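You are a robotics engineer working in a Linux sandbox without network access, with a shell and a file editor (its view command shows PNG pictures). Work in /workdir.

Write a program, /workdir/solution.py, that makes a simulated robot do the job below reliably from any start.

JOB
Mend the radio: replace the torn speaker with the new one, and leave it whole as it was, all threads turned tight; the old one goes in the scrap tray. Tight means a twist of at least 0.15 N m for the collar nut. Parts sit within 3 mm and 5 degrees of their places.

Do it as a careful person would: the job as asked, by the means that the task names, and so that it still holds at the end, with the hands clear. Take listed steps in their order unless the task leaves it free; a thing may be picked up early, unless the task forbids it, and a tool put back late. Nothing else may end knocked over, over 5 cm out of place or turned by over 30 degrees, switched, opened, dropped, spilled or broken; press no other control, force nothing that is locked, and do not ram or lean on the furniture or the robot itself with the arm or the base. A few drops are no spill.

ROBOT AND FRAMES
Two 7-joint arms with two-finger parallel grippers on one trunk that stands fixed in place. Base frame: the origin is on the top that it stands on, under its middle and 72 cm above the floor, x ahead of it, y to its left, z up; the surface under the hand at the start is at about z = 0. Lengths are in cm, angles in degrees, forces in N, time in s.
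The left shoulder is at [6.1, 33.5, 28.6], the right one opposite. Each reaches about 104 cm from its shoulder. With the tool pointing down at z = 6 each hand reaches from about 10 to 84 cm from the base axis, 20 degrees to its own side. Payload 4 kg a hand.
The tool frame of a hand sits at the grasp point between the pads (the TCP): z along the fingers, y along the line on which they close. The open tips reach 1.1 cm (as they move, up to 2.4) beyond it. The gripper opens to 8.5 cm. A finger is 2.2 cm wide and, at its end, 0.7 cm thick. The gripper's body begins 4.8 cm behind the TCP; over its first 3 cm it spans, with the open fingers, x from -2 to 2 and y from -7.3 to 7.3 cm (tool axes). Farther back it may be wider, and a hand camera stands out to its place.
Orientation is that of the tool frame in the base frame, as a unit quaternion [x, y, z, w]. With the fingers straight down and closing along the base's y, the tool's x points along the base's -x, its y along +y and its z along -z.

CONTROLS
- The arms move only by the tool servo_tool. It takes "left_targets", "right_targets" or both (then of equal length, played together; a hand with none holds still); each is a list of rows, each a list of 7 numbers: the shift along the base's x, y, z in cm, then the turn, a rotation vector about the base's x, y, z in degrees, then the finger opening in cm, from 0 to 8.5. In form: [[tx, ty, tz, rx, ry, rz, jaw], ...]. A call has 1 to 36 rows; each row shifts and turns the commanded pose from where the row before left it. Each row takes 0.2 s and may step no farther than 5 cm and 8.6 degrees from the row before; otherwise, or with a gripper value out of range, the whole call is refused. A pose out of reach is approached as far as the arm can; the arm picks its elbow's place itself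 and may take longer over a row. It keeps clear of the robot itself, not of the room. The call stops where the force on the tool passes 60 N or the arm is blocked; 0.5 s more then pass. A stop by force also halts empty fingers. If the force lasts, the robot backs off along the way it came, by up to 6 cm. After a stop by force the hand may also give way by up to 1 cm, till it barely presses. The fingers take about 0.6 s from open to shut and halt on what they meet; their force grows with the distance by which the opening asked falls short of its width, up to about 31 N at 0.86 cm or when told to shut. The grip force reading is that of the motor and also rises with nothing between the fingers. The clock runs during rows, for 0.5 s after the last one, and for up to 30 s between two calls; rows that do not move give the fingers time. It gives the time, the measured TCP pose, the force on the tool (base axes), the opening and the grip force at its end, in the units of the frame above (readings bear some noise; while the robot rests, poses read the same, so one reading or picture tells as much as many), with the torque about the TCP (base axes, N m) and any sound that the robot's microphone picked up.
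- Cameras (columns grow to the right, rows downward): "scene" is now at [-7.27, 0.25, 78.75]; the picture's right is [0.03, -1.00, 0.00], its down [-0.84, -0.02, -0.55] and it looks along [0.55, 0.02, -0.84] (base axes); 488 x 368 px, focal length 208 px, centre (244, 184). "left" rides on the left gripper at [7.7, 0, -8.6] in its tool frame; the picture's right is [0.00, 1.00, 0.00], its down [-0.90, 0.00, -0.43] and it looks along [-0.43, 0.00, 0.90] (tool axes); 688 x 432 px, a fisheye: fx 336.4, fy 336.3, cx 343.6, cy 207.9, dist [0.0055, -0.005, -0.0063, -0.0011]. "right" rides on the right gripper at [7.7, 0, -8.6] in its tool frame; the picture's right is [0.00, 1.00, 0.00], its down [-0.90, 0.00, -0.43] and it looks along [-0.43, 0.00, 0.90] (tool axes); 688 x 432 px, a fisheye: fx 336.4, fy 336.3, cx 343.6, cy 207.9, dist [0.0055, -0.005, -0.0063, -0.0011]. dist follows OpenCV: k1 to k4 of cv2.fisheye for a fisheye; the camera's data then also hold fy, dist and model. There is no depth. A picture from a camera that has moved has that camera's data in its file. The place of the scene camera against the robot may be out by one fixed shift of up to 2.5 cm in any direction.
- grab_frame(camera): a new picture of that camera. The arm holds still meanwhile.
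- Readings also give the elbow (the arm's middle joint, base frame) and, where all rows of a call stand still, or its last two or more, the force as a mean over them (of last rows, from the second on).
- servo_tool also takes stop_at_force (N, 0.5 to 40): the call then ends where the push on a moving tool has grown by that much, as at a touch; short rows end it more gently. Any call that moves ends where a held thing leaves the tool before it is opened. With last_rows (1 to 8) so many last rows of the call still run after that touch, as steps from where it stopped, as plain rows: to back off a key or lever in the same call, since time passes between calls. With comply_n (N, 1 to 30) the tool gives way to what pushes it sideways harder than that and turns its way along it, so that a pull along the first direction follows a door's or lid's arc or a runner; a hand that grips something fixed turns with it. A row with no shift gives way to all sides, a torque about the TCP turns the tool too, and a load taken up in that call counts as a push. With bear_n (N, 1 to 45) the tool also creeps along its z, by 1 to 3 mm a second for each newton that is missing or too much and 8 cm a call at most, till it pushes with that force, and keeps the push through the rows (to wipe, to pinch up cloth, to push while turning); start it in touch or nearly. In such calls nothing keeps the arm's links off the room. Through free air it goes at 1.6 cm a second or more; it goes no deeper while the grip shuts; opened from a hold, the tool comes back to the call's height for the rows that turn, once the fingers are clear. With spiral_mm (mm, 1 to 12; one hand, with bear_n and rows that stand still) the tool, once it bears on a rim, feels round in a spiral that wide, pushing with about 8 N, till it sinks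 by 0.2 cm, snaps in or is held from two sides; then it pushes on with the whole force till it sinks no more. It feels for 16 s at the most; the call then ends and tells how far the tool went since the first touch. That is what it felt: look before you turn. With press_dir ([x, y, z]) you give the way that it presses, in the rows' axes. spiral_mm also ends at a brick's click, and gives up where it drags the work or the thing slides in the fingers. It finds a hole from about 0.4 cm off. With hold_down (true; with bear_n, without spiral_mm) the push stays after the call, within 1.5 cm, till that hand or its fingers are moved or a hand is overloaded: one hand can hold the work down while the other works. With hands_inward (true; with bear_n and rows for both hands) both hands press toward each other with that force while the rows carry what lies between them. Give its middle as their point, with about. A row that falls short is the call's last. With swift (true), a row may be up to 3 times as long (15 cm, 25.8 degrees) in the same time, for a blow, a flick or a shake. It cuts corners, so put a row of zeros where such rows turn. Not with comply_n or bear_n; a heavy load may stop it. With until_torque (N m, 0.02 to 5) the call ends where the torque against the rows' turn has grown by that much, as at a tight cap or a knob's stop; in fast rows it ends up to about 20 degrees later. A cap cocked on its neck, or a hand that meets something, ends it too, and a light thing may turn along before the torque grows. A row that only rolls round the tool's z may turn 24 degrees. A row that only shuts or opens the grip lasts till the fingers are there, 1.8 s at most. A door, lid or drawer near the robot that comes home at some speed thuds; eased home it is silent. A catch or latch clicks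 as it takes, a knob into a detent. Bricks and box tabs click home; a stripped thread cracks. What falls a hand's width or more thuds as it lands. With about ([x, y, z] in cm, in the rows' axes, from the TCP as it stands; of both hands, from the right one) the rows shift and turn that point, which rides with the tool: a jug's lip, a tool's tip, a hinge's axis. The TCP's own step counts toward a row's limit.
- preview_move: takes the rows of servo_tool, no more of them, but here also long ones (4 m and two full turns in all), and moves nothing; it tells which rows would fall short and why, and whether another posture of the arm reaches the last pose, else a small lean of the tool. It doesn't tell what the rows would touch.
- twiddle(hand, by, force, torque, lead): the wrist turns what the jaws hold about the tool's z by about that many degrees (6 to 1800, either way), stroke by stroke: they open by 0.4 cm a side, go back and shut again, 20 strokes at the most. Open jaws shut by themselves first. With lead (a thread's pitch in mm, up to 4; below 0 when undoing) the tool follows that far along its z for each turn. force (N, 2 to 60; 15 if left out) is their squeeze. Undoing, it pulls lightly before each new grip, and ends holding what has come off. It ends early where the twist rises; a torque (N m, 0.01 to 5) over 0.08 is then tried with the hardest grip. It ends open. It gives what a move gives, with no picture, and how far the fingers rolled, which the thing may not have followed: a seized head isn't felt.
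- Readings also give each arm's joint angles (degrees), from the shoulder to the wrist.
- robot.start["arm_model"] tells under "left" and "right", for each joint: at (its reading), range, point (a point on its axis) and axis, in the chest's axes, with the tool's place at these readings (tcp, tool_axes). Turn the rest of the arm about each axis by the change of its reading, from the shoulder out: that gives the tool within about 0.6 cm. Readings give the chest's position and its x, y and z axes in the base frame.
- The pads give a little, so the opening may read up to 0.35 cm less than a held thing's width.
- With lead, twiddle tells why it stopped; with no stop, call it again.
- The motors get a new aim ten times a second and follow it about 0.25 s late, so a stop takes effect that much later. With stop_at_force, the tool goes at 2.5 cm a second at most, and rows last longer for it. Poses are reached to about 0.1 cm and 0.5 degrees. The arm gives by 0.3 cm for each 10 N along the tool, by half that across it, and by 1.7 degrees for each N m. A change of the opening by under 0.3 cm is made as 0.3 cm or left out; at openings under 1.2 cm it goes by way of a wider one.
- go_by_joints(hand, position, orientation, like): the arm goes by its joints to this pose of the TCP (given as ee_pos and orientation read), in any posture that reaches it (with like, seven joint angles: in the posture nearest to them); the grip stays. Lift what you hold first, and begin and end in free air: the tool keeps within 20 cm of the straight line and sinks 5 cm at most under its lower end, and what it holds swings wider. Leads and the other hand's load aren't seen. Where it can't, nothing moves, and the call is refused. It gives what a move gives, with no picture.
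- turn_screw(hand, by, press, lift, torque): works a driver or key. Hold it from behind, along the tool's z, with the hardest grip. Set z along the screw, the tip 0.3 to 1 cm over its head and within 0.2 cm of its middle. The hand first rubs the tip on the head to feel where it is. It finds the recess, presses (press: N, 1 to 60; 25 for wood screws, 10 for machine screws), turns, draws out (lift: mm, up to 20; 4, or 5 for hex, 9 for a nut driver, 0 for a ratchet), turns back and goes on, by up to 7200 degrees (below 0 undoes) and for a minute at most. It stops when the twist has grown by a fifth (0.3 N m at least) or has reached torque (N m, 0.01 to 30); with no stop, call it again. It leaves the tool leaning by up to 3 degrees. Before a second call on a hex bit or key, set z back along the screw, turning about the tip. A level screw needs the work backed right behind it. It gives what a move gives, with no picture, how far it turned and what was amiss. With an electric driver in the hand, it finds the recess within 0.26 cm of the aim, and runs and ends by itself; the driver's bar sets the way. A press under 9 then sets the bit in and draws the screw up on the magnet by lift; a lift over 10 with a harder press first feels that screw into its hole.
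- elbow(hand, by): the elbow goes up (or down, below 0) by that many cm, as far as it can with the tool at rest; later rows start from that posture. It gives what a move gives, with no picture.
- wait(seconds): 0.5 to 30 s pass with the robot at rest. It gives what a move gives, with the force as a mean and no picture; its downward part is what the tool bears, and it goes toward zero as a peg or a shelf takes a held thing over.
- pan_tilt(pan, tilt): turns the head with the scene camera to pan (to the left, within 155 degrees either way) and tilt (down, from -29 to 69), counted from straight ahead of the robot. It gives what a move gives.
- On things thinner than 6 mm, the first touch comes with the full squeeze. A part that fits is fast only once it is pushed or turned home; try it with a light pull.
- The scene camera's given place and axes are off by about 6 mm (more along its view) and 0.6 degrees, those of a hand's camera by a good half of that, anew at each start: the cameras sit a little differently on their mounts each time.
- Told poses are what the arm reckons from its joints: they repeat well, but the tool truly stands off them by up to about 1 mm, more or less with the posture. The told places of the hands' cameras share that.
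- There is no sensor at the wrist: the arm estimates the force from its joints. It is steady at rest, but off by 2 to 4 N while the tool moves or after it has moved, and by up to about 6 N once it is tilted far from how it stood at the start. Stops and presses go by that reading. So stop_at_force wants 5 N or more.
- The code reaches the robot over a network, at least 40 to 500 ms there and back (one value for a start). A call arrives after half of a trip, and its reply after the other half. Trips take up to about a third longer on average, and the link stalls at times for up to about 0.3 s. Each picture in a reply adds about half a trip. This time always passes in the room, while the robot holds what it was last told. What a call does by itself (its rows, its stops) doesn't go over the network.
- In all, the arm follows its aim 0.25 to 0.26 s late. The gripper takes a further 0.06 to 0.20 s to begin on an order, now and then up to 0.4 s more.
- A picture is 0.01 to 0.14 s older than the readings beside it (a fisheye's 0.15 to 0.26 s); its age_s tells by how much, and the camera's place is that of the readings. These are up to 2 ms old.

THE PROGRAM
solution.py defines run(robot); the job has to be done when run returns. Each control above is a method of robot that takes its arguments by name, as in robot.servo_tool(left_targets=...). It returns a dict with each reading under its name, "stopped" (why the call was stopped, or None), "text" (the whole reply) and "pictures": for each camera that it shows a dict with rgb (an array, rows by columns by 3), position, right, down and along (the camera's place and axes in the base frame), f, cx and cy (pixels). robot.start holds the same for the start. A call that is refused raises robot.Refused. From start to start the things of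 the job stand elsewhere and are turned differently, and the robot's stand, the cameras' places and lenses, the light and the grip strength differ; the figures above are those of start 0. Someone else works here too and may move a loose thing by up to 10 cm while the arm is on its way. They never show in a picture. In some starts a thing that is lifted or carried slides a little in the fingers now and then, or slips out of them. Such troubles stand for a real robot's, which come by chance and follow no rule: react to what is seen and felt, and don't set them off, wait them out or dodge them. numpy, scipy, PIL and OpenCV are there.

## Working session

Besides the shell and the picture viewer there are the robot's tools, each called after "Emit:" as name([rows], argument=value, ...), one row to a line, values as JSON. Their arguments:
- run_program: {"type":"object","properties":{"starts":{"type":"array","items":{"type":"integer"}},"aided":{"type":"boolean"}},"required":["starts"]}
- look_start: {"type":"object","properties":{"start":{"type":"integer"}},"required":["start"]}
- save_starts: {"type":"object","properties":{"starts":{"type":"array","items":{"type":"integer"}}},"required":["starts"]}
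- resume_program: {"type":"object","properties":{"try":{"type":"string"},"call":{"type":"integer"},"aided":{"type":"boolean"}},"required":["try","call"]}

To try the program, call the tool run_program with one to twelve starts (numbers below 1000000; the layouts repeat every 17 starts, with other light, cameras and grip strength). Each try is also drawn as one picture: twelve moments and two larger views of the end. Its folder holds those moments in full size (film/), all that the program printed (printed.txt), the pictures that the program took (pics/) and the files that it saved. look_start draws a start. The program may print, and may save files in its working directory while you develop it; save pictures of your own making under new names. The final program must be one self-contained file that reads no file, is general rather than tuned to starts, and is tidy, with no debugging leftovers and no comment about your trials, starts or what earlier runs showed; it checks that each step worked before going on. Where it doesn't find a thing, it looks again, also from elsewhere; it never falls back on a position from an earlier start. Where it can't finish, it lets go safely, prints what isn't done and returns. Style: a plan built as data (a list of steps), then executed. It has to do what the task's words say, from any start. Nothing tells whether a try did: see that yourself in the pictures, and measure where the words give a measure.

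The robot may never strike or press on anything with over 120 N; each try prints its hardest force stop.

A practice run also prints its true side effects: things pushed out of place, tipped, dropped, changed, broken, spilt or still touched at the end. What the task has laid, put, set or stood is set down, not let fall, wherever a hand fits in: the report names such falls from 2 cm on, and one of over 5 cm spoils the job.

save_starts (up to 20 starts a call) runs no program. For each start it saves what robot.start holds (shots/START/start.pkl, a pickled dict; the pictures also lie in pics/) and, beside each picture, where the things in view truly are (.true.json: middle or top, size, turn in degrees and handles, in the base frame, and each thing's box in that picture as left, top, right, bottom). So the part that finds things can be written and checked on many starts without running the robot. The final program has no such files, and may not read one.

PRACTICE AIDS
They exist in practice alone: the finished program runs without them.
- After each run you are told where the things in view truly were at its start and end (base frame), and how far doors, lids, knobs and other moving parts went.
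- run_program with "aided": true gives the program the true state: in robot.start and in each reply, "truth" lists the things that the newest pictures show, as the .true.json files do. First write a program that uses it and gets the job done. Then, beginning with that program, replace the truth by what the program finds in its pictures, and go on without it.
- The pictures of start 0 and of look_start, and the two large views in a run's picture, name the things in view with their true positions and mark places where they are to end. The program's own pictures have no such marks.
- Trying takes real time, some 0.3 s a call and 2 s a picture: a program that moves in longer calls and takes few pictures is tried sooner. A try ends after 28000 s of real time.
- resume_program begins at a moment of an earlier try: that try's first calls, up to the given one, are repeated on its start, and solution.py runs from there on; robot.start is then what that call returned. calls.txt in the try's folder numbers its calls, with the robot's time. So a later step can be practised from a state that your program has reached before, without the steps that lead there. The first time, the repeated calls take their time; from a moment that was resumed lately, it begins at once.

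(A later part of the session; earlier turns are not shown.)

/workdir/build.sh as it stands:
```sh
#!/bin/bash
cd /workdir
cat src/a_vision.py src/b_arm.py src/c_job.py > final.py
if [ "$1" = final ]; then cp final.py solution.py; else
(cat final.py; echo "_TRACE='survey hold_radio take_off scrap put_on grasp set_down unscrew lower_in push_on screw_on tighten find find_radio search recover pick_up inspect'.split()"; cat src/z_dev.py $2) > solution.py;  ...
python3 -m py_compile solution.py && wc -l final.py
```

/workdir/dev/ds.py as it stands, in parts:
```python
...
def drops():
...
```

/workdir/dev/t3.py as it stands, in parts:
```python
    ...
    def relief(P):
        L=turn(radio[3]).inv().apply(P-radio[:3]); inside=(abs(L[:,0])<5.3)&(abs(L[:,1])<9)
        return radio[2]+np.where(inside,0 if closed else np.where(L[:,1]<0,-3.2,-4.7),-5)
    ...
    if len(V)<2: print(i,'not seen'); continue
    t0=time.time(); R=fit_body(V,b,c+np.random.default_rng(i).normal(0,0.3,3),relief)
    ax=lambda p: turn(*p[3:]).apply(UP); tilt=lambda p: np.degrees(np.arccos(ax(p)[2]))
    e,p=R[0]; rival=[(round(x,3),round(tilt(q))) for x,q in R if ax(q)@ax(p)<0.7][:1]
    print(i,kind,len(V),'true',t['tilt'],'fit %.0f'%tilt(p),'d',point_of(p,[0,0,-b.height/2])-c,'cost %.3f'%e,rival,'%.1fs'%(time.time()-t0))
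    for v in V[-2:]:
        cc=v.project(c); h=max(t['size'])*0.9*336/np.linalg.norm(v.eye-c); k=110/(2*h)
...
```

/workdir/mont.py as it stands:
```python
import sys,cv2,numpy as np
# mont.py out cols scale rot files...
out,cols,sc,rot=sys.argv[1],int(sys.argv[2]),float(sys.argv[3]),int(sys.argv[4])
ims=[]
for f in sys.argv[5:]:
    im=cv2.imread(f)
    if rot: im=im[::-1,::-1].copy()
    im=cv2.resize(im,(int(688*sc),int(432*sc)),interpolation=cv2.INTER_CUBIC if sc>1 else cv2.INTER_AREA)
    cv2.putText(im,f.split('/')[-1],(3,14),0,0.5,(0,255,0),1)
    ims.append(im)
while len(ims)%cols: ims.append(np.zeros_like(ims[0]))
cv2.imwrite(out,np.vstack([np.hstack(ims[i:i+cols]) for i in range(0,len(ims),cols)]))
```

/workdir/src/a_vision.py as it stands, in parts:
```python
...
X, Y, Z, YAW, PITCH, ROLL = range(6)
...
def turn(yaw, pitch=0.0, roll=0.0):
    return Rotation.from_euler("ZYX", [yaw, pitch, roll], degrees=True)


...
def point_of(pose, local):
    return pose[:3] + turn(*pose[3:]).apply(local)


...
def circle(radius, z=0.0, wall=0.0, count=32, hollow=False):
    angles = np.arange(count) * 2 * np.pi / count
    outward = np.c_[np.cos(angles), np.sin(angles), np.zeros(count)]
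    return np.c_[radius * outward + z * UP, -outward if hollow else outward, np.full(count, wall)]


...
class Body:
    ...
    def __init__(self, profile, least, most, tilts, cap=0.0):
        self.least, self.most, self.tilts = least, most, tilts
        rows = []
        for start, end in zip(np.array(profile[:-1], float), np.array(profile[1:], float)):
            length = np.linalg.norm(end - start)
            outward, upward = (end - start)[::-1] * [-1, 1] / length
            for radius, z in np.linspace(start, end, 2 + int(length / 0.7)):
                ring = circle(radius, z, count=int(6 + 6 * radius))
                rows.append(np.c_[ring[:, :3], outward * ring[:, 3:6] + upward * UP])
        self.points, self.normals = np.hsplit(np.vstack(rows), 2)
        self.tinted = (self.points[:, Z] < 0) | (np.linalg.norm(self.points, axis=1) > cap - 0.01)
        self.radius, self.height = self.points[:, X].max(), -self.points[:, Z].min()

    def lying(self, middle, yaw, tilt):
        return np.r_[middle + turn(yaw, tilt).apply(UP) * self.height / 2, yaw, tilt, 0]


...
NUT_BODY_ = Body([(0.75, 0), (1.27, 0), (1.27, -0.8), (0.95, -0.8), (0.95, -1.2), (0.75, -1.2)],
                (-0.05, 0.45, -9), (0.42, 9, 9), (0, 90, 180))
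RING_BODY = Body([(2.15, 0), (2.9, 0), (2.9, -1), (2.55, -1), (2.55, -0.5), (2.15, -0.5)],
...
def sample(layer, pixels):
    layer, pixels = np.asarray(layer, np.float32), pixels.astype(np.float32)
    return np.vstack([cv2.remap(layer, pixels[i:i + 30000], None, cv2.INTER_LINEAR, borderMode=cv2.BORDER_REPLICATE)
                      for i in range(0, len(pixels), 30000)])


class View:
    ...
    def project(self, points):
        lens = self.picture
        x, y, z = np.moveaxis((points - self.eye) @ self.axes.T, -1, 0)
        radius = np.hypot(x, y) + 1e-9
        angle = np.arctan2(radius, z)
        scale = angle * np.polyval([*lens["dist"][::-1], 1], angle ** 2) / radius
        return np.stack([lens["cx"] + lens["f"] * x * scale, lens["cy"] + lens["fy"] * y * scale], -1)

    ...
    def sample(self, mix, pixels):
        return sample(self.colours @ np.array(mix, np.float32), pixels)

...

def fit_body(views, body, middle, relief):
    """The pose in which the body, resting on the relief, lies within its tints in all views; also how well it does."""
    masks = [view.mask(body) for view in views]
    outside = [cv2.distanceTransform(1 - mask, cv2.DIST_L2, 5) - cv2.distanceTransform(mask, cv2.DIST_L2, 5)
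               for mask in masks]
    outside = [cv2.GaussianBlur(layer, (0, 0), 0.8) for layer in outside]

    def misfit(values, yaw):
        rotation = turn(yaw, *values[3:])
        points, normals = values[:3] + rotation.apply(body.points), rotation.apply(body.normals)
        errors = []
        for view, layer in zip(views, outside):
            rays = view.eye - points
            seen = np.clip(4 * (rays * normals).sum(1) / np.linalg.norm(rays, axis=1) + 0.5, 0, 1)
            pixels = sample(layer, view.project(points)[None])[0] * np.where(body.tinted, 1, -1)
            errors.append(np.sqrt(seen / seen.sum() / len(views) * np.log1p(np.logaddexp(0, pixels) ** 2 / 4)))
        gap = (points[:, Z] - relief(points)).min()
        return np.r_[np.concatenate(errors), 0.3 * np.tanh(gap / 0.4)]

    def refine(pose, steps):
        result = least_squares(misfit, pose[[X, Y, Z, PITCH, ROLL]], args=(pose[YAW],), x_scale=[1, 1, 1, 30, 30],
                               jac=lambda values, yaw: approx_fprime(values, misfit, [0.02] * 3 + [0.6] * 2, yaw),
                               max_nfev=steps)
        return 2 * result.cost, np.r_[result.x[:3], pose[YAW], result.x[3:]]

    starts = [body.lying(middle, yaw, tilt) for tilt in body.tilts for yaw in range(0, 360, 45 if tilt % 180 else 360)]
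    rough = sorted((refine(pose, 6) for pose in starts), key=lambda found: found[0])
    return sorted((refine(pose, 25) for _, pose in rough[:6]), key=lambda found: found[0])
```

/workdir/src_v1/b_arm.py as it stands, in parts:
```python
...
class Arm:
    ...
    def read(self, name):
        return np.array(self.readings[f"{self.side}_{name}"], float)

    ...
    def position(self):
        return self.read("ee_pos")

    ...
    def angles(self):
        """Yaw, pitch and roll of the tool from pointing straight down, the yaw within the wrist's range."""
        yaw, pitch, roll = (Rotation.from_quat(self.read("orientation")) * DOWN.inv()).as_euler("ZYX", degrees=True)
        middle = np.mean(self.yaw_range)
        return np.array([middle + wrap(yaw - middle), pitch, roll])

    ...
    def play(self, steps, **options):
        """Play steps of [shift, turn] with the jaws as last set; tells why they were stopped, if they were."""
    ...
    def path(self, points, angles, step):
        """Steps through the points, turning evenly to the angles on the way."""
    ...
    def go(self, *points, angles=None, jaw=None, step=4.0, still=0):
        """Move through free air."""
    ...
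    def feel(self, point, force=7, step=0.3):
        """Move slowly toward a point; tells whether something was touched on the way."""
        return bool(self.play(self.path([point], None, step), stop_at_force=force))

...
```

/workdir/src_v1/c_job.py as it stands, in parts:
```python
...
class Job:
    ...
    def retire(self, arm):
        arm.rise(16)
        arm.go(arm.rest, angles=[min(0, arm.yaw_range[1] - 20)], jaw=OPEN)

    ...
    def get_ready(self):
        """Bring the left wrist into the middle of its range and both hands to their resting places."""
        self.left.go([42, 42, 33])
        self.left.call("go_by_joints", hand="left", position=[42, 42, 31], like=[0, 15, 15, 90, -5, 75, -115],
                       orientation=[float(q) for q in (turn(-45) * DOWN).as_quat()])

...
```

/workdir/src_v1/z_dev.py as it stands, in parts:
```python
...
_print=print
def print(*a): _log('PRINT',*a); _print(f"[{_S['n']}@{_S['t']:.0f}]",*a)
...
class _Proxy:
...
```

```bash
cd /workdir && python3 - <<'EOF'
p='src/a_vision.py'; s=open(p).read()
s=s[:s.index('def fit_body')]+'''def fit_body(views, body, middle, relief):
    """The pose in which the body, resting on the relief, has the outline of its tints in all views; also its misfit."""
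    layers = []
    for view in views:
        mask = view.mask(body)
        pixels = cv2.distanceTransform(1 - mask, cv2.DIST_L2, 5) - cv2.distanceTransform(mask, cv2.DIST_L2, 5)
        layers.append(cv2.GaussianBlur(pixels, (0, 0), 0.8) * np.linalg.norm(middle - view.eye) / view.picture["f"])
    directions = circle(1, count=24)[:, :2]

    def misfit(values, yaw, slack):
        rotation = turn(yaw, *values[3:5])
        points, normals = values[:3] + rotation.apply(body.points), rotation.apply(body.normals)
        errors = []
        for view, layer in zip(views, layers):
            pixels, rays = view.project(points), view.eye - points
            beyond = sample(layer, pixels[None])[0] + values[5]
            seen = np.clip(4 * (rays * normals).sum(1) / np.linalg.norm(rays, axis=1), 0, 1)
            outline = beyond[np.argmax(pixels @ directions.T, axis=0)]
            surface = np.maximum(0, np.where(body.tinted, beyond, -beyond))
            errors += [np.tanh(outline / slack) / np.sqrt(len(outline)), np.tanh(surface / slack) * np.sqrt(seen / seen.sum())]
        gap = (points[:, Z] - relief(points)).min()
        return np.r_[np.concatenate(errors) / np.sqrt(len(views)), 0.3 * np.tanh(gap / 0.4), 2 * values[5]]

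    def refine(pose, slack, steps):
        result = least_squares(misfit, [*pose[[X, Y, Z, PITCH, ROLL]], 0], args=(pose[YAW], slack), max_nfev=steps,
                               jac=lambda values, *given: approx_fprime(values, misfit, 0.02 * SCALES, *given),
                               x_scale=SCALES)
        return 2 * result.cost, np.r_[result.x[:3], pose[YAW], result.x[3:5]]

    starts = [body.lying(middle, yaw, tilt) for tilt in body.tilts for yaw in range(0, 360, 45 if tilt % 180 else 360)]
    rough = sorted((refine(pose, 0.6, 8) for pose in starts), key=lambda found: found[0])
    return sorted((refine(pose, 0.2, 25) for _, pose in rough[:8]), key=lambda found: found[0])


SCALES = np.array([1, 1, 1, 30, 30, 1])
'''
s=s.replace("count=int(6 + 6 * radius)","count=24")
open(p,'w').write(s)
EOF
python3 dev/t3.py
```

```text
0 speaker 4 true 58 fit 59 d [ 0.05  0.1  -0.02] cost 0.277 [(np.float64(0.524), 100)] 2.5s
1 ring 4 true 0 fit 177 d [0.07 0.21 0.11] cost 0.161 [(np.float64(0.166), 3)] 3.5s
2 knob 4 true 90 fit 90 d [0.01 0.17 0.13] cost 0.346 [(np.float64(0.375), 86)] 1.9s
3 nut 4 true 180 fit 101 d [ 0.22  0.66 -0.08] cost 0.592 [(np.float64(0.617), 102)] 2.0s
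4 knob 4 true 90 fit 97 d [0.1  0.31 0.02] cost 0.276 [(np.float64(0.31), 80)] 2.0s
5 speaker 4 true 58 fit 58 d [ 0.1   0.07 -0.06] cost 0.261 [(np.float64(0.47), 147)] 2.6s
6 ring 4 true 0 fit 177 d [0.13 0.01 0.17] cost 0.101 [(np.float64(0.104), 3)] 3.7s
7 not seen
8 nut 4 true 0 fit 6 d [0.09 0.13 0.06] cost 0.124 [(np.float64(0.145), 166)] 1.8s
9 nut 4 true 0 fit 156 d [0.11 0.13 0.46] cost 0.683 [(np.float64(0.684), 99)] 1.7s
10 knob 4 true 90 fit 91 d [0.11 0.01 0.02] cost 0.225 [(np.float64(0.248), 91)] 1.6s
11 speaker 4 true 180 fit 178 d [-0.05  0.09  0.03] cost 0.227 [(np.float64(0.295), 8)] 2.2s
12 speaker 4 true 58 fit 57 d [ 0.01 -0.05 -0.1 ] cost 0.167 [(np.float64(0.512), 101)] 2.4s
13 knob 4 true 0 fit 4 d [-0.09  0.07 -0.02] cost 0.118 [(np.float64(0.353), 99)] 2.4s
14 nut 4 true 0 fit 3 d [-0.04  0.05  0.03] cost 0.164 [(np.float64(0.166), 162)] 1.8s
15 nut 4 true 180 fit 170 d [-0.13  0.11  0.17] cost 0.587 [(np.float64(0.611), 7)] 1.6s
16 knob 4 true 90 fit 88 d [-0.04  0.12 -0.05] cost 0.179 [(np.float64(0.237), 170)] 1.5s
17 speaker 4 true 0 fit 10 d [0.08 0.06 0.27] cost 0.143 [(np.float64(0.259), 95)] 2.1s
18 knob 4 true 180 fit 166 d [0.15 0.19 0.09] cost 0.492 [(np.float64(0.601), 94)] 2.1s
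19 nut 4 true 47 fit 110 d [-0.34  0.08  0.3 ] cost 0.252 [(np.float64(0.349), 91)] 1.8s
20 speaker 4 true 0 fit 10 d [0.08 0.16 0.14] cost 0.137 [(np.float64(0.219), 68)] 2.2s
21 speaker 4 true 58 fit 56 d [ 0.17 -0.02 -0.14] cost 0.212 [(np.float64(0.713), 113)] 2.0s
22 ring 4 true 0 fit 178 d [0.08 0.02 0.04] cost 0.057 [(np.float64(0.057), 2)] 3.3s
23 knob 3 true 90 fit 99 d [ 0.1  -0.03  0.14] cost 0.279 [(np.float64(0.282), 90)] 1.4s
24 nut 3 true 0 fit 151 d [ 0.22 -0.17  0.23] cost 0.246 [(np.float64(0.285), 89)] 1.5s
25 nut 4 true 180 fit 174 d [ 0.13 -0.01  0.09] cost 0.166 [(np.float64(0.196), 2)] 2.0s
26 knob 4 true 90 fit 100 d [ 0.11 -0.04  0.06] cost 0.196 [(np.float64(0.236), 75)] 1.9s
27 speaker 4 true 0 fit 11 d [-0.3   0.03  0.18] cost 0.140 [(np.float64(0.305), 115)] 2.5s
28 speaker 4 true 58 fit 57 d [-0.02  0.19 -0.09] cost 0.215 [(np.float64(0.513), 56)] 2.5s
30 not seen
31 nut 4 true 9 fit 95 d [0.23 0.39 0.1 ] cost 0.735 [(np.float64(0.783), 14)] 1.6s
32 nut 4 true 180 fit 168 d [-0.19  0.06  0.14] cost 0.590 [(np.float64(0.625), 10)] 1.4s
33 knob 4 true 0 fit 14 d [-0.09  0.06  0.15] cost 0.171 [(np.float64(0.385), 95)] 2.1s
34 speaker 4 true 58 fit 58 d [ 0.01 -0.01 -0.1 ] cost 0.210 [(np.float64(0.506), 97)] 2.7s
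35 ring 4 true 0 fit 178 d [-0.04 -0.06  0.08] cost 0.107 [(np.float64(0.109), 2)] 3.1s
37 knob 3 true 90 fit 79 d [0.16 0.17 0.01] cost 0.314 [(np.float64(0.344), 105)] 1.4s
38 nut 3 true 11 fit 174 d [-0.03  0.07  0.33] cost 0.139 [(np.float64(0.142), 5)] 1.3s
39 nut 4 true 180 fit 166 d [-0.06  0.04  0.24] cost 0.578 [(np.float64(0.605), 0)] 1.7s
40 speaker 4 true 58 fit 57 d [ 0.16  0.11 -0.02] cost 0.262 [(np.float64(0.473), 100)] 2.7s
41 ring 4 true 0 fit 177 d [-0.01  0.02  0.14] cost 0.299 [(np.float64(0.307), 3)] 3.4s
42 knob 3 true 90 fit 94 d [0.02 0.07 0.07] cost 0.155 [(np.float64(0.162), 103)] 1.7s
43 nut 4 true 180 fit 172 d [0.04 0.01 0.18] cost 1.043 [(np.float64(1.048), 4)] 2.0s
44 nut 4 true 180 fit 171 d [-0.03  0.05  0.19] cost 0.579 [(np.float64(0.585), 5)] 2.1s
45 knob 2 true 90 fit 78 d [0.01 0.73 0.03] cost 0.210 [(np.float64(0.303), 98)] 0.8s
```

View /workdir/m1.png

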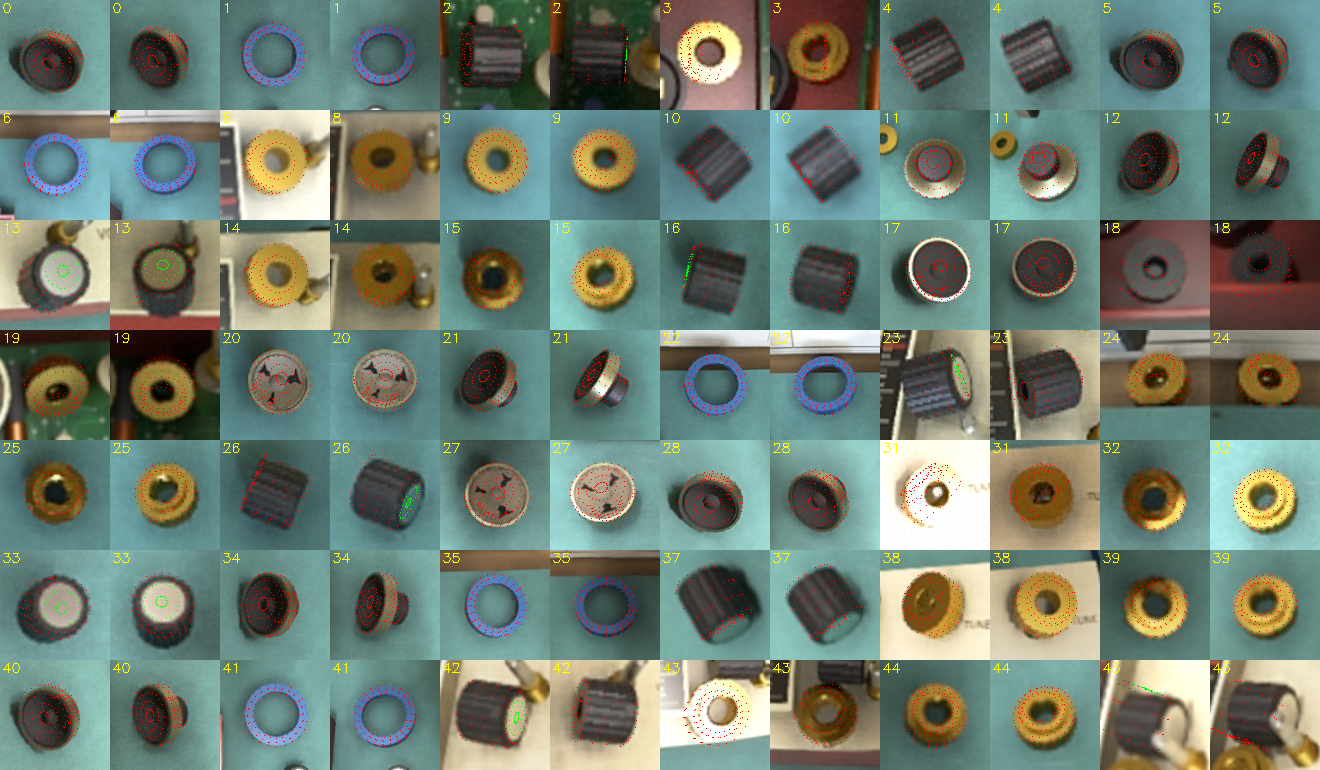

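```bash
cd /workdir && python3 - <<'EOF'
p='src/a_vision.py'; s=open(p).read()
s=s[:s.index('def fit_body')]+'''def fit_body(views, body, middle, floor=None):
    """The pose in which the body has the outline of its tints, and the misfit in the better half of the views.

    With a floor, the body rests on that in one of its stable ways.
    """
    layers = []
    for view in views:
        mask = view.mask(body)
        pixels = cv2.distanceTransform(1 - mask, cv2.DIST_L2, 5) - cv2.distanceTransform(mask, cv2.DIST_L2, 5)
        layers.append(cv2.GaussianBlur(pixels, (0, 0), 0.8) * np.linalg.norm(middle - view.eye) / view.picture["f"])
    directions = circle(1, count=24)[:, :2]
    free = [X, Y, Z, PITCH, ROLL] if floor is None else [X, Y, YAW]

    def errors(pose, slack, blur):
        rotation = turn(*pose[3:])
        points, normals = pose[:3] + rotation.apply(body.points), rotation.apply(body.normals)
        for view, layer in zip(views, layers):
            pixels, rays = view.project(points), view.eye - points
            beyond = sample(layer, pixels[None])[0] + blur
            seen = np.clip(4 * (rays * normals).sum(1) / np.linalg.norm(rays, axis=1), 0, 1)
            outline = beyond[np.argmax(pixels @ directions.T, axis=0)]
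            surface = np.maximum(0, np.where(body.tinted, beyond, -beyond))
            yield np.r_[np.tanh(outline / slack) / np.sqrt(len(outline)), np.tanh(surface / slack) * np.sqrt(seen / seen.sum())]

    def refine(start, slack, steps):
        pose, scales = start.copy(), np.where(np.r_[free, X] < YAW, 1.0, 30.0)

        def misfit(values):
            pose[free] = values[:-1]
            return np.concatenate([*errors(pose, slack, values[-1]), 4 * values[-1:]])

        result = least_squares(misfit, [*pose[free], 0], lambda values: approx_fprime(values, misfit, 0.02 * scales),
                               x_scale=scales, max_nfev=steps)
        pose[free] = result.x[:-1]
        return result.cost, pose, np.sort([error @ error for error in errors(pose, slack, result.x[-1])])

    starts = [body.lying(middle, yaw, tilt) for tilt in body.tilts for yaw in range(0, 360, 45 if tilt % 180 else 360)]
    for start in starts if floor is not None else ():
        start[Z] += floor - point_of(start, body.points)[:, Z].min()
    rough = sorted((refine(start, 0.6, 8) for start in starts), key=lambda found: found[0])
    return sorted((refine(pose, 0.2, 25) for _, pose, _ in rough[:8]), key=lambda found: found[0])
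'''
s=s.replace("(-0.05, 0.45, -9), (0.42, 9, 9)","(-0.5, 0.4, -9), (0.45, 9, 9)")
open(p,'w').write(s)
p='dev/t3.py'; s=open(p).read()
s=s.replace("R=fit_body(V,b,c+np.random.default_rng(i).normal(0,0.3,3),relief)","fl=relief(c[None])[0] if FLAT else None\n    if FLAT and (i in (2,3,18,19,24,31,38)): continue\n    R=fit_body(V,b,c+np.random.default_rng(i).normal(0,0.3,3),fl)")
s=s.replace("e,p=R[0]; rival=[(round(x,3),round(tilt(q))) for x,q in R if","e,p,pv=R[0]; rival=[(round(float(x),2),round(tilt(q))) for x,q,_ in R if").replace("'cost %.3f'%e,rival","'cost %.2f'%e,pv,rival")
s=s.replace("T=[]","T=[]; import os; FLAT=int(os.environ.get('FLAT',0))")
open(p,'w').write(s)
EOF
FLAT=1 python3 dev/t3.py
```

```text
0 speaker 4 true 58 fit 58 d [ 0.09  0.12 -0.02] cost 0.62 [0.24 0.26 0.31 0.39] [(0.97, 100)] 1.8s
1 ring 4 true 0 fit 180 d [0.09 0.22 0.  ] cost 0.34 [0.06 0.11 0.17 0.26] [(0.35, 0)] 1.9s
4 knob 4 true 90 fit 90 d [ 0.14  0.33 -0.08] cost 0.59 [0.21 0.22 0.24 0.4 ] [(0.7, 90)] 1.1s
5 speaker 4 true 58 fit 58 d [ 0.13  0.09 -0.03] cost 0.55 [0.19 0.27 0.28 0.33] [(1.02, 100)] 1.3s
6 ring 4 true 0 fit 0 d [ 0.17  0.03 -0.01] cost 0.28 [0.04 0.1  0.14 0.18] [(0.29, 180)] 1.9s
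7 not seen
8 nut 4 true 0 fit 0 d [ 0.1   0.13 -0.01] cost 0.28 [0.12 0.13 0.14 0.16] [(0.6, 180)] 1.3s
9 nut 4 true 0 fit 180 d [ 0.26 -0.01 -0.01] cost 1.44 [0.08 0.22 1.1  1.43] [(1.45, 90)] 1.2s
10 knob 4 true 90 fit 90 d [ 0.13  0.02 -0.09] cost 0.47 [0.03 0.06 0.17 0.45] [(0.54, 90)] 1.5s
11 speaker 4 true 180 fit 180 d [-0.02  0.07 -0.1 ] cost 0.49 [0.06 0.08 0.31 0.5 ] [(1.13, 58)] 2.0s
12 speaker 4 true 58 fit 58 d [ 0.01 -0.05 -0.07] cost 0.35 [0.1  0.1  0.14 0.26] [(1.23, 58)] 1.8s
13 knob 4 true 0 fit 0 d [-0.08  0.07 -0.1 ] cost 0.25 [0.05 0.09 0.09 0.27] [(0.74, 180)] 1.4s
14 nut 4 true 0 fit 0 d [-0.02  0.07 -0.05] cost 0.32 [0.1  0.12 0.16 0.23] [(0.63, 180)] 1.2s
15 nut 4 true 180 fit 180 d [-0.11  0.13 -0.05] cost 1.18 [0.05 0.07 0.12 2.  ] [(1.22, 0)] 1.2s/workdir/dev/t3.py:21: RuntimeWarning: invalid value encountered in arccos
  ax=lambda p: turn(*p[3:]).apply(UP); tilt=lambda p: np.degrees(np.arccos(ax(p)[2]))
Traceback (most recent call last):
  File "/workdir/dev/t3.py", line 22, in <module>
    e,p,pv=R[0]; rival=[(round(float(x),2),round(tilt(q))) for x,q,_ in R if ax(q)@ax(p)<0.7][:1]
                                           ~~~~~^^^^^^^^^
ValueError: cannot convert float NaN to integer
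```

```bash
cd /workdir && sed -i 's/np.arccos(ax(p)\[2\])/np.arccos(np.clip(ax(p)[2],-1,1))/' dev/t3.py && sed -i 's/for v in V\[-2:\]:/for v in (V+V)[:4]:/' dev/t3.py && FLAT=1 python3 dev/t3.py 4 9 10 15 16 23 25 26 32 33 37 39 42 43 44
```

```text
4 knob 4 true 90 fit 90 d [ 0.14  0.33 -0.08] cost 0.59 [0.21 0.22 0.24 0.4 ] [(0.7, 90)] 1.5s
9 nut 4 true 0 fit 180 d [ 0.26 -0.01 -0.01] cost 1.44 [0.08 0.22 1.1  1.43] [(1.45, 90)] 1.2s
10 knob 4 true 90 fit 90 d [ 0.13  0.02 -0.09] cost 0.47 [0.03 0.06 0.17 0.45] [(0.54, 90)] 1.6s
15 nut 4 true 180 fit 180 d [-0.11  0.13 -0.05] cost 1.18 [0.05 0.07 0.12 2.  ] [(1.22, 0)] 1.2s
16 knob 4 true 90 fit 90 d [-0.02  0.14 -0.13] cost 0.40 [0.05 0.14 0.14 0.23] [(0.56, 90)] 1.5s
23 knob 3 true 90 fit 90 d [0.12 0.02 0.  ] cost 0.39 [0.1  0.27 0.36] [(0.48, 90)] 1.1s
25 nut 4 true 180 fit 180 d [ 0.15  0.01 -0.02] cost 0.17 [0.02 0.05 0.07 0.09] [(0.33, 0)] 1.4s
26 knob 4 true 90 fit 90 d [ 0.14 -0.04 -0.1 ] cost 0.52 [0.07 0.22 0.28 0.4 ] [(0.63, 90)] 1.6s
32 nut 4 true 180 fit 180 d [-0.17  0.06 -0.08] cost 1.13 [0.03 0.05 0.13 1.99] [(1.24, 0)] 1.3s
33 knob 4 true 0 fit 0 d [-0.08  0.07 -0.13] cost 0.62 [0.07 0.34 0.35 0.42] [(0.83, 90)] 1.1s
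37 knob 3 true 90 fit 90 d [ 0.01  0.07 -0.1 ] cost 0.66 [0.24 0.27 0.47] [(0.68, 90)] 1.1s
39 nut 4 true 180 fit 180 d [-0.02  0.04 -0.02] cost 1.18 [0.04 0.1  0.14 2.  ] [(1.2, 0)] 1.5s
42 knob 3 true 90 fit 90 d [0.03 0.03 0.02] cost 0.30 [0.17 0.19 0.23] [(0.34, 90)] 1.2s
43 nut 4 true 180 fit 180 d [0.03 0.05 0.  ] cost 2.11 [0.13 0.25 1.8  2.  ] [(2.18, 90)] 1.6s
44 nut 4 true 180 fit 180 d [-0.01  0.04  0.  ] cost 0.97 [0.03 0.1  0.29 1.41] [(1.0, 0)] 1.7s
```

View /workdir/m1.png

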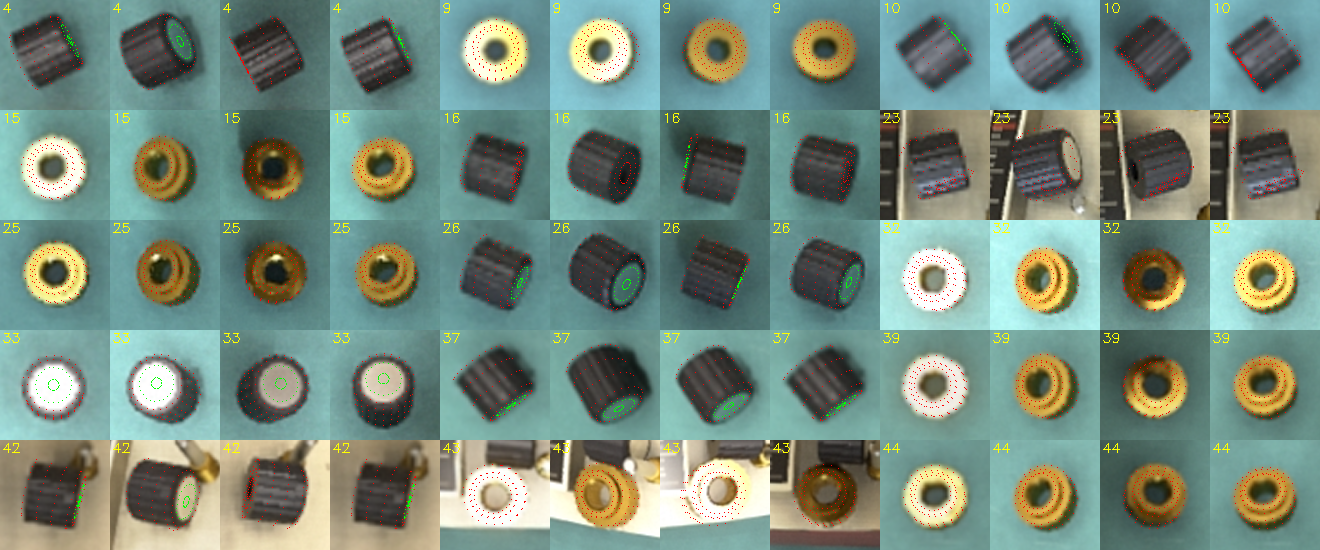

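```bash
cd /workdir && grep -h "STOP" runs/0{17,19,20}*/log.txt | grep -i "left the\|leaves\|held" | cut -c1-400 | sed 's/.*gap/gap/' | head -12; python3 - <<'EOF'
import sys; sys.path.insert(0,'/workdir/dev')
from ds import *
D=drops()
for i in (2,3,18,19): print(i,D[i]['true']['centre'],D[i]['true']['tilt'])
EOF
cat > dev/x4.py <<'EOF'

def run(robot):
    r=_Proxy(robot); job=Job(r); arm=job.right
    job.get_ready(); job.retire(job.left)
    spot=(30,-10); out=[]
    for jaw in (2.3,5.0):
      for p in (0,-30,30,60):
        arm.go([*spot,8],angles=[-80,p],jaw=jaw); arm.go([*spot,4.6]); arm.feel([*spot,2],force=6,step=0.15); out.append((jaw,p,round(arm.position[2],2),round(arm.read('ft_force')[2]),round(arm.read('joint angles')[3]))); arm.go([*spot,8])
    _print(out); out=[]
    for yaw in (-100,-60):
        arm.go([*spot,8],angles=[yaw,-30]); st=arm.play([*arm.path([[*spot,5]],[yaw,60],2.0),np.zeros(6)]); out.append((arm.angles.round().tolist(),arm.position.round(1).tolist())); arm.go([*spot,9],angles=[yaw,0])
    _print(out)
    arm.go([40,-10,25],angles=[0,0]); arm=job.left
    for spot in ((32,42),(42,44)):
        for yaw in (-90,-120,-170):
            out=[]
            try:
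                arm.go([*arm.position[:2],20],angles=[arm.angles[0],0],jaw=5); arm.go([*spot,20],angles=[yaw])
                for z,p in ((8,-30),(4.5,-30),(8,0),(8,60),(4.5,60)):
                    st=arm.play([*arm.path([[*spot,z]],[yaw,p],2.0),np.zeros(6)])
                    e=np.linalg.norm(arm.position-[*spot,z]); a=arm.angles
                    f=np.linalg.norm(arm.read('ft_force'))
                    out.append(f"{p}:{e:.1f}/{abs(a[1]-p)+abs(a[0]-yaw):.0f}/F{f:.0f}")
                    if z<5: out.append(arm.read('joint angles').round().astype(int).tolist())
                    if st or f>12: out.append(str(st)[:60]); break
                arm.go([*spot,12],angles=[yaw,0])
            except Mishap as e: out.append(str(e)[:70])
            _print(spot,yaw,*out)
EOF
./build.sh dev dev/x4.py
```

```text
gap 2.24 37.0 J7 69.5 HEARD snap STOP stopped in row 2 (right hand): it sank and bears again, or is held from two sides; the commanded pose is now t
gap 2.23 30.1 J7 66.7  STOP stopped in row 2 (right hand): it sank and bears again, or is held from two sides; the commanded pose is now t
gap 2.23 30.2 J7 76.7 HEARD snap STOP stopped in row 2 (right hand): it sank and bears again, or is held from two sides; the commanded pose is now t
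gap 0.0 23.4 J7 72.8  STOP stopped in row 4 (right hand): the held thing left the tool; the commanded pose is now the measured one
gap 2.24 39.7 J7 67.8 HEARD snap STOP stopped in row 2 (right hand): it sank and bears again, or is held from two sides; the commanded pose is now t
gap 2.24 39.6 J7 76.3 HEARD snap STOP stopped in row 2 (right hand): it sank and bears again, or is held from two sides; the commanded pose is now t
gap 2.24 43.7 J7 69.9 HEARD snap STOP stopped in row 6 (right hand): it sank and bears again, or is held from two sides; the commanded pose is now t
gap 1.78 30.9 J7 92.5  STOP stopped in row 2 (right hand): it sank and bears again, or is held from two sides; the commanded pose is now t
gap 2.24 31.4 J7 72.1 HEARD snap STOP stopped in row 6 (right hand): it sank and bears again, or is held from two sides; the commanded pose is now t
gap 2.24 32.5 J7 70.7 HEARD snap STOP stopped in row 6 (right hand): it sank and bears again, or is held from two sides; the commanded pose is now t
gap 2.24 33.0 J7 79.2 HEARD snap STOP stopped in row 6 (right hand): it sank and bears again, or is held from two sides; the commanded pose is now t
gap 2.24 27.8 J7 70.9 HEARD snap STOP stopped in row 6 (right hand): it sank and bears again, or is held from two sides; the commanded pose is now t
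2 [40.3, 13.3, 4.1] 90
3 [43.3, 18.1, 2.2] 180
18 [38.8, 18.9, 2.6] 180
19 [44.9, 13.5, 4.1] 47
874 final.py
```

Emit:
run_program(starts=[0])

```text
start 0: the program ran to its end; ended at 156 s after 90 calls; force stops 0; side effects: none; picture: runs/022_start0/film.png
truly, at the start (base frame, cm): new speaker middle [40.8, 31.8, 2.7], turned -94.0 degrees; radio front middle [42.0, 17.0, 6.5], turned -90.0 degrees; collar nut middle [39.4, 11.4, 6.8], turned -90.0 degrees; radio knob middle [39.4, 11.4, 8.6], turned -90.0 degrees; collar nut middle [44.6, 11.4, 6.8], turned -90.0 degrees; radio knob middle [44.6, 11.4, 8.6], turned -90.0 degrees; scrap tray top [46.5, -13.0, 1.6], turned -90.0 degrees; scrap tray middle [46.5, -13.0, 2.6], turned -90.0 degrees; glue tube middle [63.0, 45.0, 4.2], turned -90.0 degrees; radio leaflet middle [66.5, 12.2, 13.3], turned -91.0 degrees; paste jar middle [63.0, 54.0, 3.6], turned -90.0 degrees; radio case middle [42.4, 17.0, 5.1], turned -90.0 degrees; supplies mat middle [68.0, 49.5, 0.6], turned -90.0 degrees; flux bottle middle [73.5, 42.7, 4.7], turned -90.0 degrees; solder tube middle [73.5, 49.5, 4.7], turned -90.0 degrees; contact spray can middle [73.5, 56.3, 6.2], turned -90.0 degrees
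truly, at the end (base frame, cm): new speaker middle [40.8, 31.8, 2.7], turned -94.0 degrees; radio front middle [42.0, 17.0, 6.5], turned -90.0 degrees; collar nut middle [39.4, 11.4, 6.8], turned -90.0 degrees; radio knob middle [39.4, 11.4, 8.6], turned -90.0 degrees; collar nut middle [44.6, 11.4, 6.8], turned -90.0 degrees; radio knob middle [44.6, 11.4, 8.6], turned -90.0 degrees; scrap tray top [46.5, -13.0, 1.6], turned -90.0 degrees; glue tube middle [63.0, 45.0, 4.2], turned -90.0 degrees; scrap tray middle [46.5, -13.0, 2.6], turned -90.0 degrees; paste jar middle [63.0, 54.0, 3.6], turned -90.0 degrees; supplies mat middle [68.0, 49.5, 0.6], turned -90.0 degrees; blue cloth middle [27.3, 66.9, 2.1], its own corners [[34.6, 75.7, 0.1], [23.8, 73.7, 0.1], [21.6, 57.8, 0.1], [39.1, 67.4, 1.5]], 22% lying open; teal work mat middle [38.0, 17.0, 0.6], turned -90.0 degrees; radio case middle [42.4, 17.0, 5.1], turned -90.0 degrees; flux bottle middle [73.5, 42.7, 4.7], turned -90.0 degrees; solder tube middle [73.5, 49.5, 4.7], turned -90.0 degrees
[(2.3, 0, np.float64(3.58), 0, 127), (2.3, -30, np.float64(3.82), 1, 108), (2.3, 30, np.float64(3.84), 2, 137), (2.3, 60, np.float64(3.34), 0, 133), (5.0, 0, np.float64(3.31), 2, 127), (5.0, -30, np.float64(3.56), 1, 109), (5.0, 30, np.float64(3.55), 1, 137), (5.0, 60, np.float64(3.19), 2, 132)]
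[([-100.0, 28.0, -0.0], [30.1, -9.9, 6.1]), ([-60.0, 60.0, -0.0], [30.1, -10.1, 4.9])]
(32, 42) -90 -30:0.1/0/F1 -30:0.1/0/F2 [-39, 39, 6, 124, -36, 45, -14] 0:0.1/0/F2 60:0.1/0/F5 60:0.1/0/F4 [73, 75, 55, 131, -10, 28, -110]
(32, 42) -120 -30:0.1/0/F1 -30:0.1/0/F1 [-16, 43, 25, 115, -32, 59, 4] 0:0.1/0/F2 60:0.1/48/F2 60:3.5/48/F2 [21, 22, 38, 145, -27, 10, -20]
(32, 42) -170 -30:0.0/0/F1 -30:0.0/0/F1 [4, 46, 30, 111, -16, 59, 26] 0:0.0/0/F1 60:0.0/51/F1 60:3.5/51/F1 [-14, 18, 9, 145, -35, 9, 48]
(42, 44) -90 -30:0.1/0/F2 -30:0.1/0/F2 [-20, 46, 25, 107, -46, 63, -15] 0:0.1/0/F2 60:0.0/0/F5 60:0.1/0/F5 [66, 83, 67, 117, -24, 36, -89]
(42, 44) -120 -30:0.1/0/F1 -30:0.1/0/F1 [-11, 51, 30, 96, -36, 72, -1] 0:0.1/0/F2 60:0.1/0/F4 60:0.1/0/F4 [60, 70, 42, 141, -58, -25, -45]
(42, 44) -170 -30:0.1/0/F1 -30:0.1/0/F2 [3, 54, 31, 90, -19, 73, 24] 0:0.1/0/F2 60:0.0/32/F1 60:3.5/32/F1 [-56, 36, -47, 145, -44, -29, 57]
```

```bash
cd /workdir && for s in 4 6 8 9 10 11; do grep -A9 "> lower_in" runs/019_start$s/log.txt | grep "stop_at_force" | sed -E "s/.*\] \{/{/; s/J7 [-0-9.]+//; s/Tz.*gap/gap/" | cut -c1-140; done | head -20; grep -A8 "> hold_radio" runs/019_start4/log.txt | cut -c1-260 | head -12; python3 mont.py m2.png 3 0.75 1 runs/019_start3/pics/{268,270,272}_right.png; ls runs/019_start3/pics | tail -8; cat runs/019_start4/states.txt | cut -d'|' -f1-3 | tr '\n' ' '
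```

```text
{'stop_at_force': 7} -> [42.22, 20.82, 6.15] [-15.5   0.1  -0. ] F [-1.9, 0.4, 1.5] gap 4.96 30.2   STOP stopped in row 7 (left hand): the f
{'stop_at_force': 7} -> [41.86, 20.9, 6.61] [-15.4  -0.1   0.4] F [-0.7, -2.0, 1.6] gap 5.8 30.6   STOP stopped in row 7 (right hand): the f
{'stop_at_force': 7} -> [41.98, 15.77, 8.8] [-0.3 -0.  -0.1] F [1.7, -0.4, 2.4] gap 1.8 31.2   
{'stop_at_force': 7} -> [42.05, 20.85, 6.12] [-15.3   0.1   0.2] F [-1.4, 0.4, 2.0] gap 4.96 27.8   STOP stopped in row 7 (left hand): the f
{'stop_at_force': 7} -> [41.95, 20.85, 6.65] [-15.7  -0.2  -0.1] F [1.8, -1.0, 1.7] gap 5.8 28.0   STOP stopped in row 7 (right hand): the f
{'stop_at_force': 7} -> [41.96, 15.71, 8.77] [-0.7  0.1  0.1] F [0.6, -0.2, 5.3] gap 1.8 28.0   
{'stop_at_force': 7} -> [42.33, 20.75, 6.16] [-14.5  -0.2   0.5] F [-1.6, 0.4, 4.0] gap 4.96 43.0   STOP stopped in row 7 (left hand): the f
{'stop_at_force': 7} -> [42.0, 20.85, 6.92] [-14.1  -0.3   0.2] F [0.5, -0.1, 0.2] gap 5.81 42.6   STOP stopped in row 8 (right hand): the f
{'stop_at_force': 7} -> [41.76, 15.63, 8.72] [ 1.9 -0.1 -0. ] F [-0.8, -0.2, 3.2] gap 1.81 42.7   
{'stop_at_force': 7} -> [42.22, 20.98, 6.09] [-14.8   0.    0.3] F [-0.3, -2.2, 2.2] gap 4.93 29.5   STOP stopped in row 7 (left hand): the 
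{'stop_at_force': 7} -> [42.25, 20.91, 6.64] [-14.5   0.1   0.1] F [-3.9, -1.8, 5.7] gap 5.81 29.4   
{'stop_at_force': 7} -> [42.03, 15.75, 8.79] [ 0.3  0.  -0.1] F [-2.7, -1.2, 4.7] gap 1.8 29.4   
{'stop_at_force': 7} -> [42.27, 20.95, 6.17] [-14.6  -0.3   0.2] F [0.9, -1.1, 1.7] gap 4.97 34.7   STOP stopped in row 7 (left hand): the f
{'stop_at_force': 7} -> [42.2, 20.99, 6.58] [-14.4   0.1  -0.1] F [-0.8, -1.7, 1.9] gap 5.81 34.9   
{'stop_at_force': 7} -> [42.26, 15.82, 8.86] [ 1.   0.2 -0.3] F [0.3, 0.3, 0.0] gap 1.81 35.3   STOP stopped in row 16 (right hand): the for
{'stop_at_force': 7} -> [42.05, 20.86, 6.07] [-14.9   0.2   0.1] F [-1.6, 0.7, -0.4] gap 4.96 43.6   STOP stopped in row 7 (left hand): the 
{'stop_at_force': 7} -> [41.79, 21.01, 6.6] [-15.2   0.2  -0. ] F [0.6, 0.2, 3.5] gap 5.8 43.7   
{'stop_at_force': 7} -> [41.92, 15.85, 8.81] [-0.5  0.1  0.1] F [0.5, -1.0, 3.1] gap 1.81 43.7   
> hold_radio
> find_radio
  # 28 59 l servo 6 [  2.25 -15.82  -9.91  -0.02]  -> [45.4, 16.28, 16.13] [-10.    0.2   0.2] F [-0.9, 0.7, -0.8] Tz -0.02 gap 8.52 0.1 J7 -175.3  
  # 29 PIC left
      = fit FRONT (array([41.94, 16.89,  6.14, -0.1 ,  0.  ,  0.  ]), np.float64(0.9))
  # 30 63 l servo 13 [ -3.45   6.17  -6.94 -80.16]  -> [41.97, 22.45, 9.22] [-90.2 -40.1  -0. ] F [0.5, -3.1, 0.6] Tz -0.19 gap 0.0 25.5 J7 -48.1  
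  # 31 65 l servo 3 [0. 0. 0. 0.] {'bear_n': 28, 'press_dir': [0, 0, -1], 'hold_down': True} -> [41.95, 22.49, 8.7] [-90.2 -40.6  -0. ] F [-1.7, -1.0, 26.0] Tz -0.04 gap 0.0 21.1 J7 -47.0  
> take_off near knob
> find_radio
--
> hold_radio
  # 312 658 r servo 8 [ -5.42 -26.9    8.96   0.34]  -> [40.07, -10.05, 25.08] [ 0.2  0.1 -0.1] F [-0.1, 0.3, -2.4] Tz -0.23 gap 8.52 0.0 J7 100.1  
334_right.json
334_right.png
336_right.json
336_right.png
338_right.json
338_right.png
340_right.json
340_right.png
0|get_ready| 2|survey| 27|hold_radio| 31|take_off|near knob 47|take_off|far knob 65|take_off|near nut 121|take_off|far nut 176|let_go_of_radio| 179|take_off|front 197|take_off|ring 215|scrap|torn speaker 234|put_on|new speaker 255|put_on|ring 276|put_on|front 288|put_on|front 311|hold_radio| 316|put_on|near nut 376|put_on|far nut 438|put_on|near knob 460|put_on|far knob 482|let_go_of_radio| 485|clear_hands| 
```

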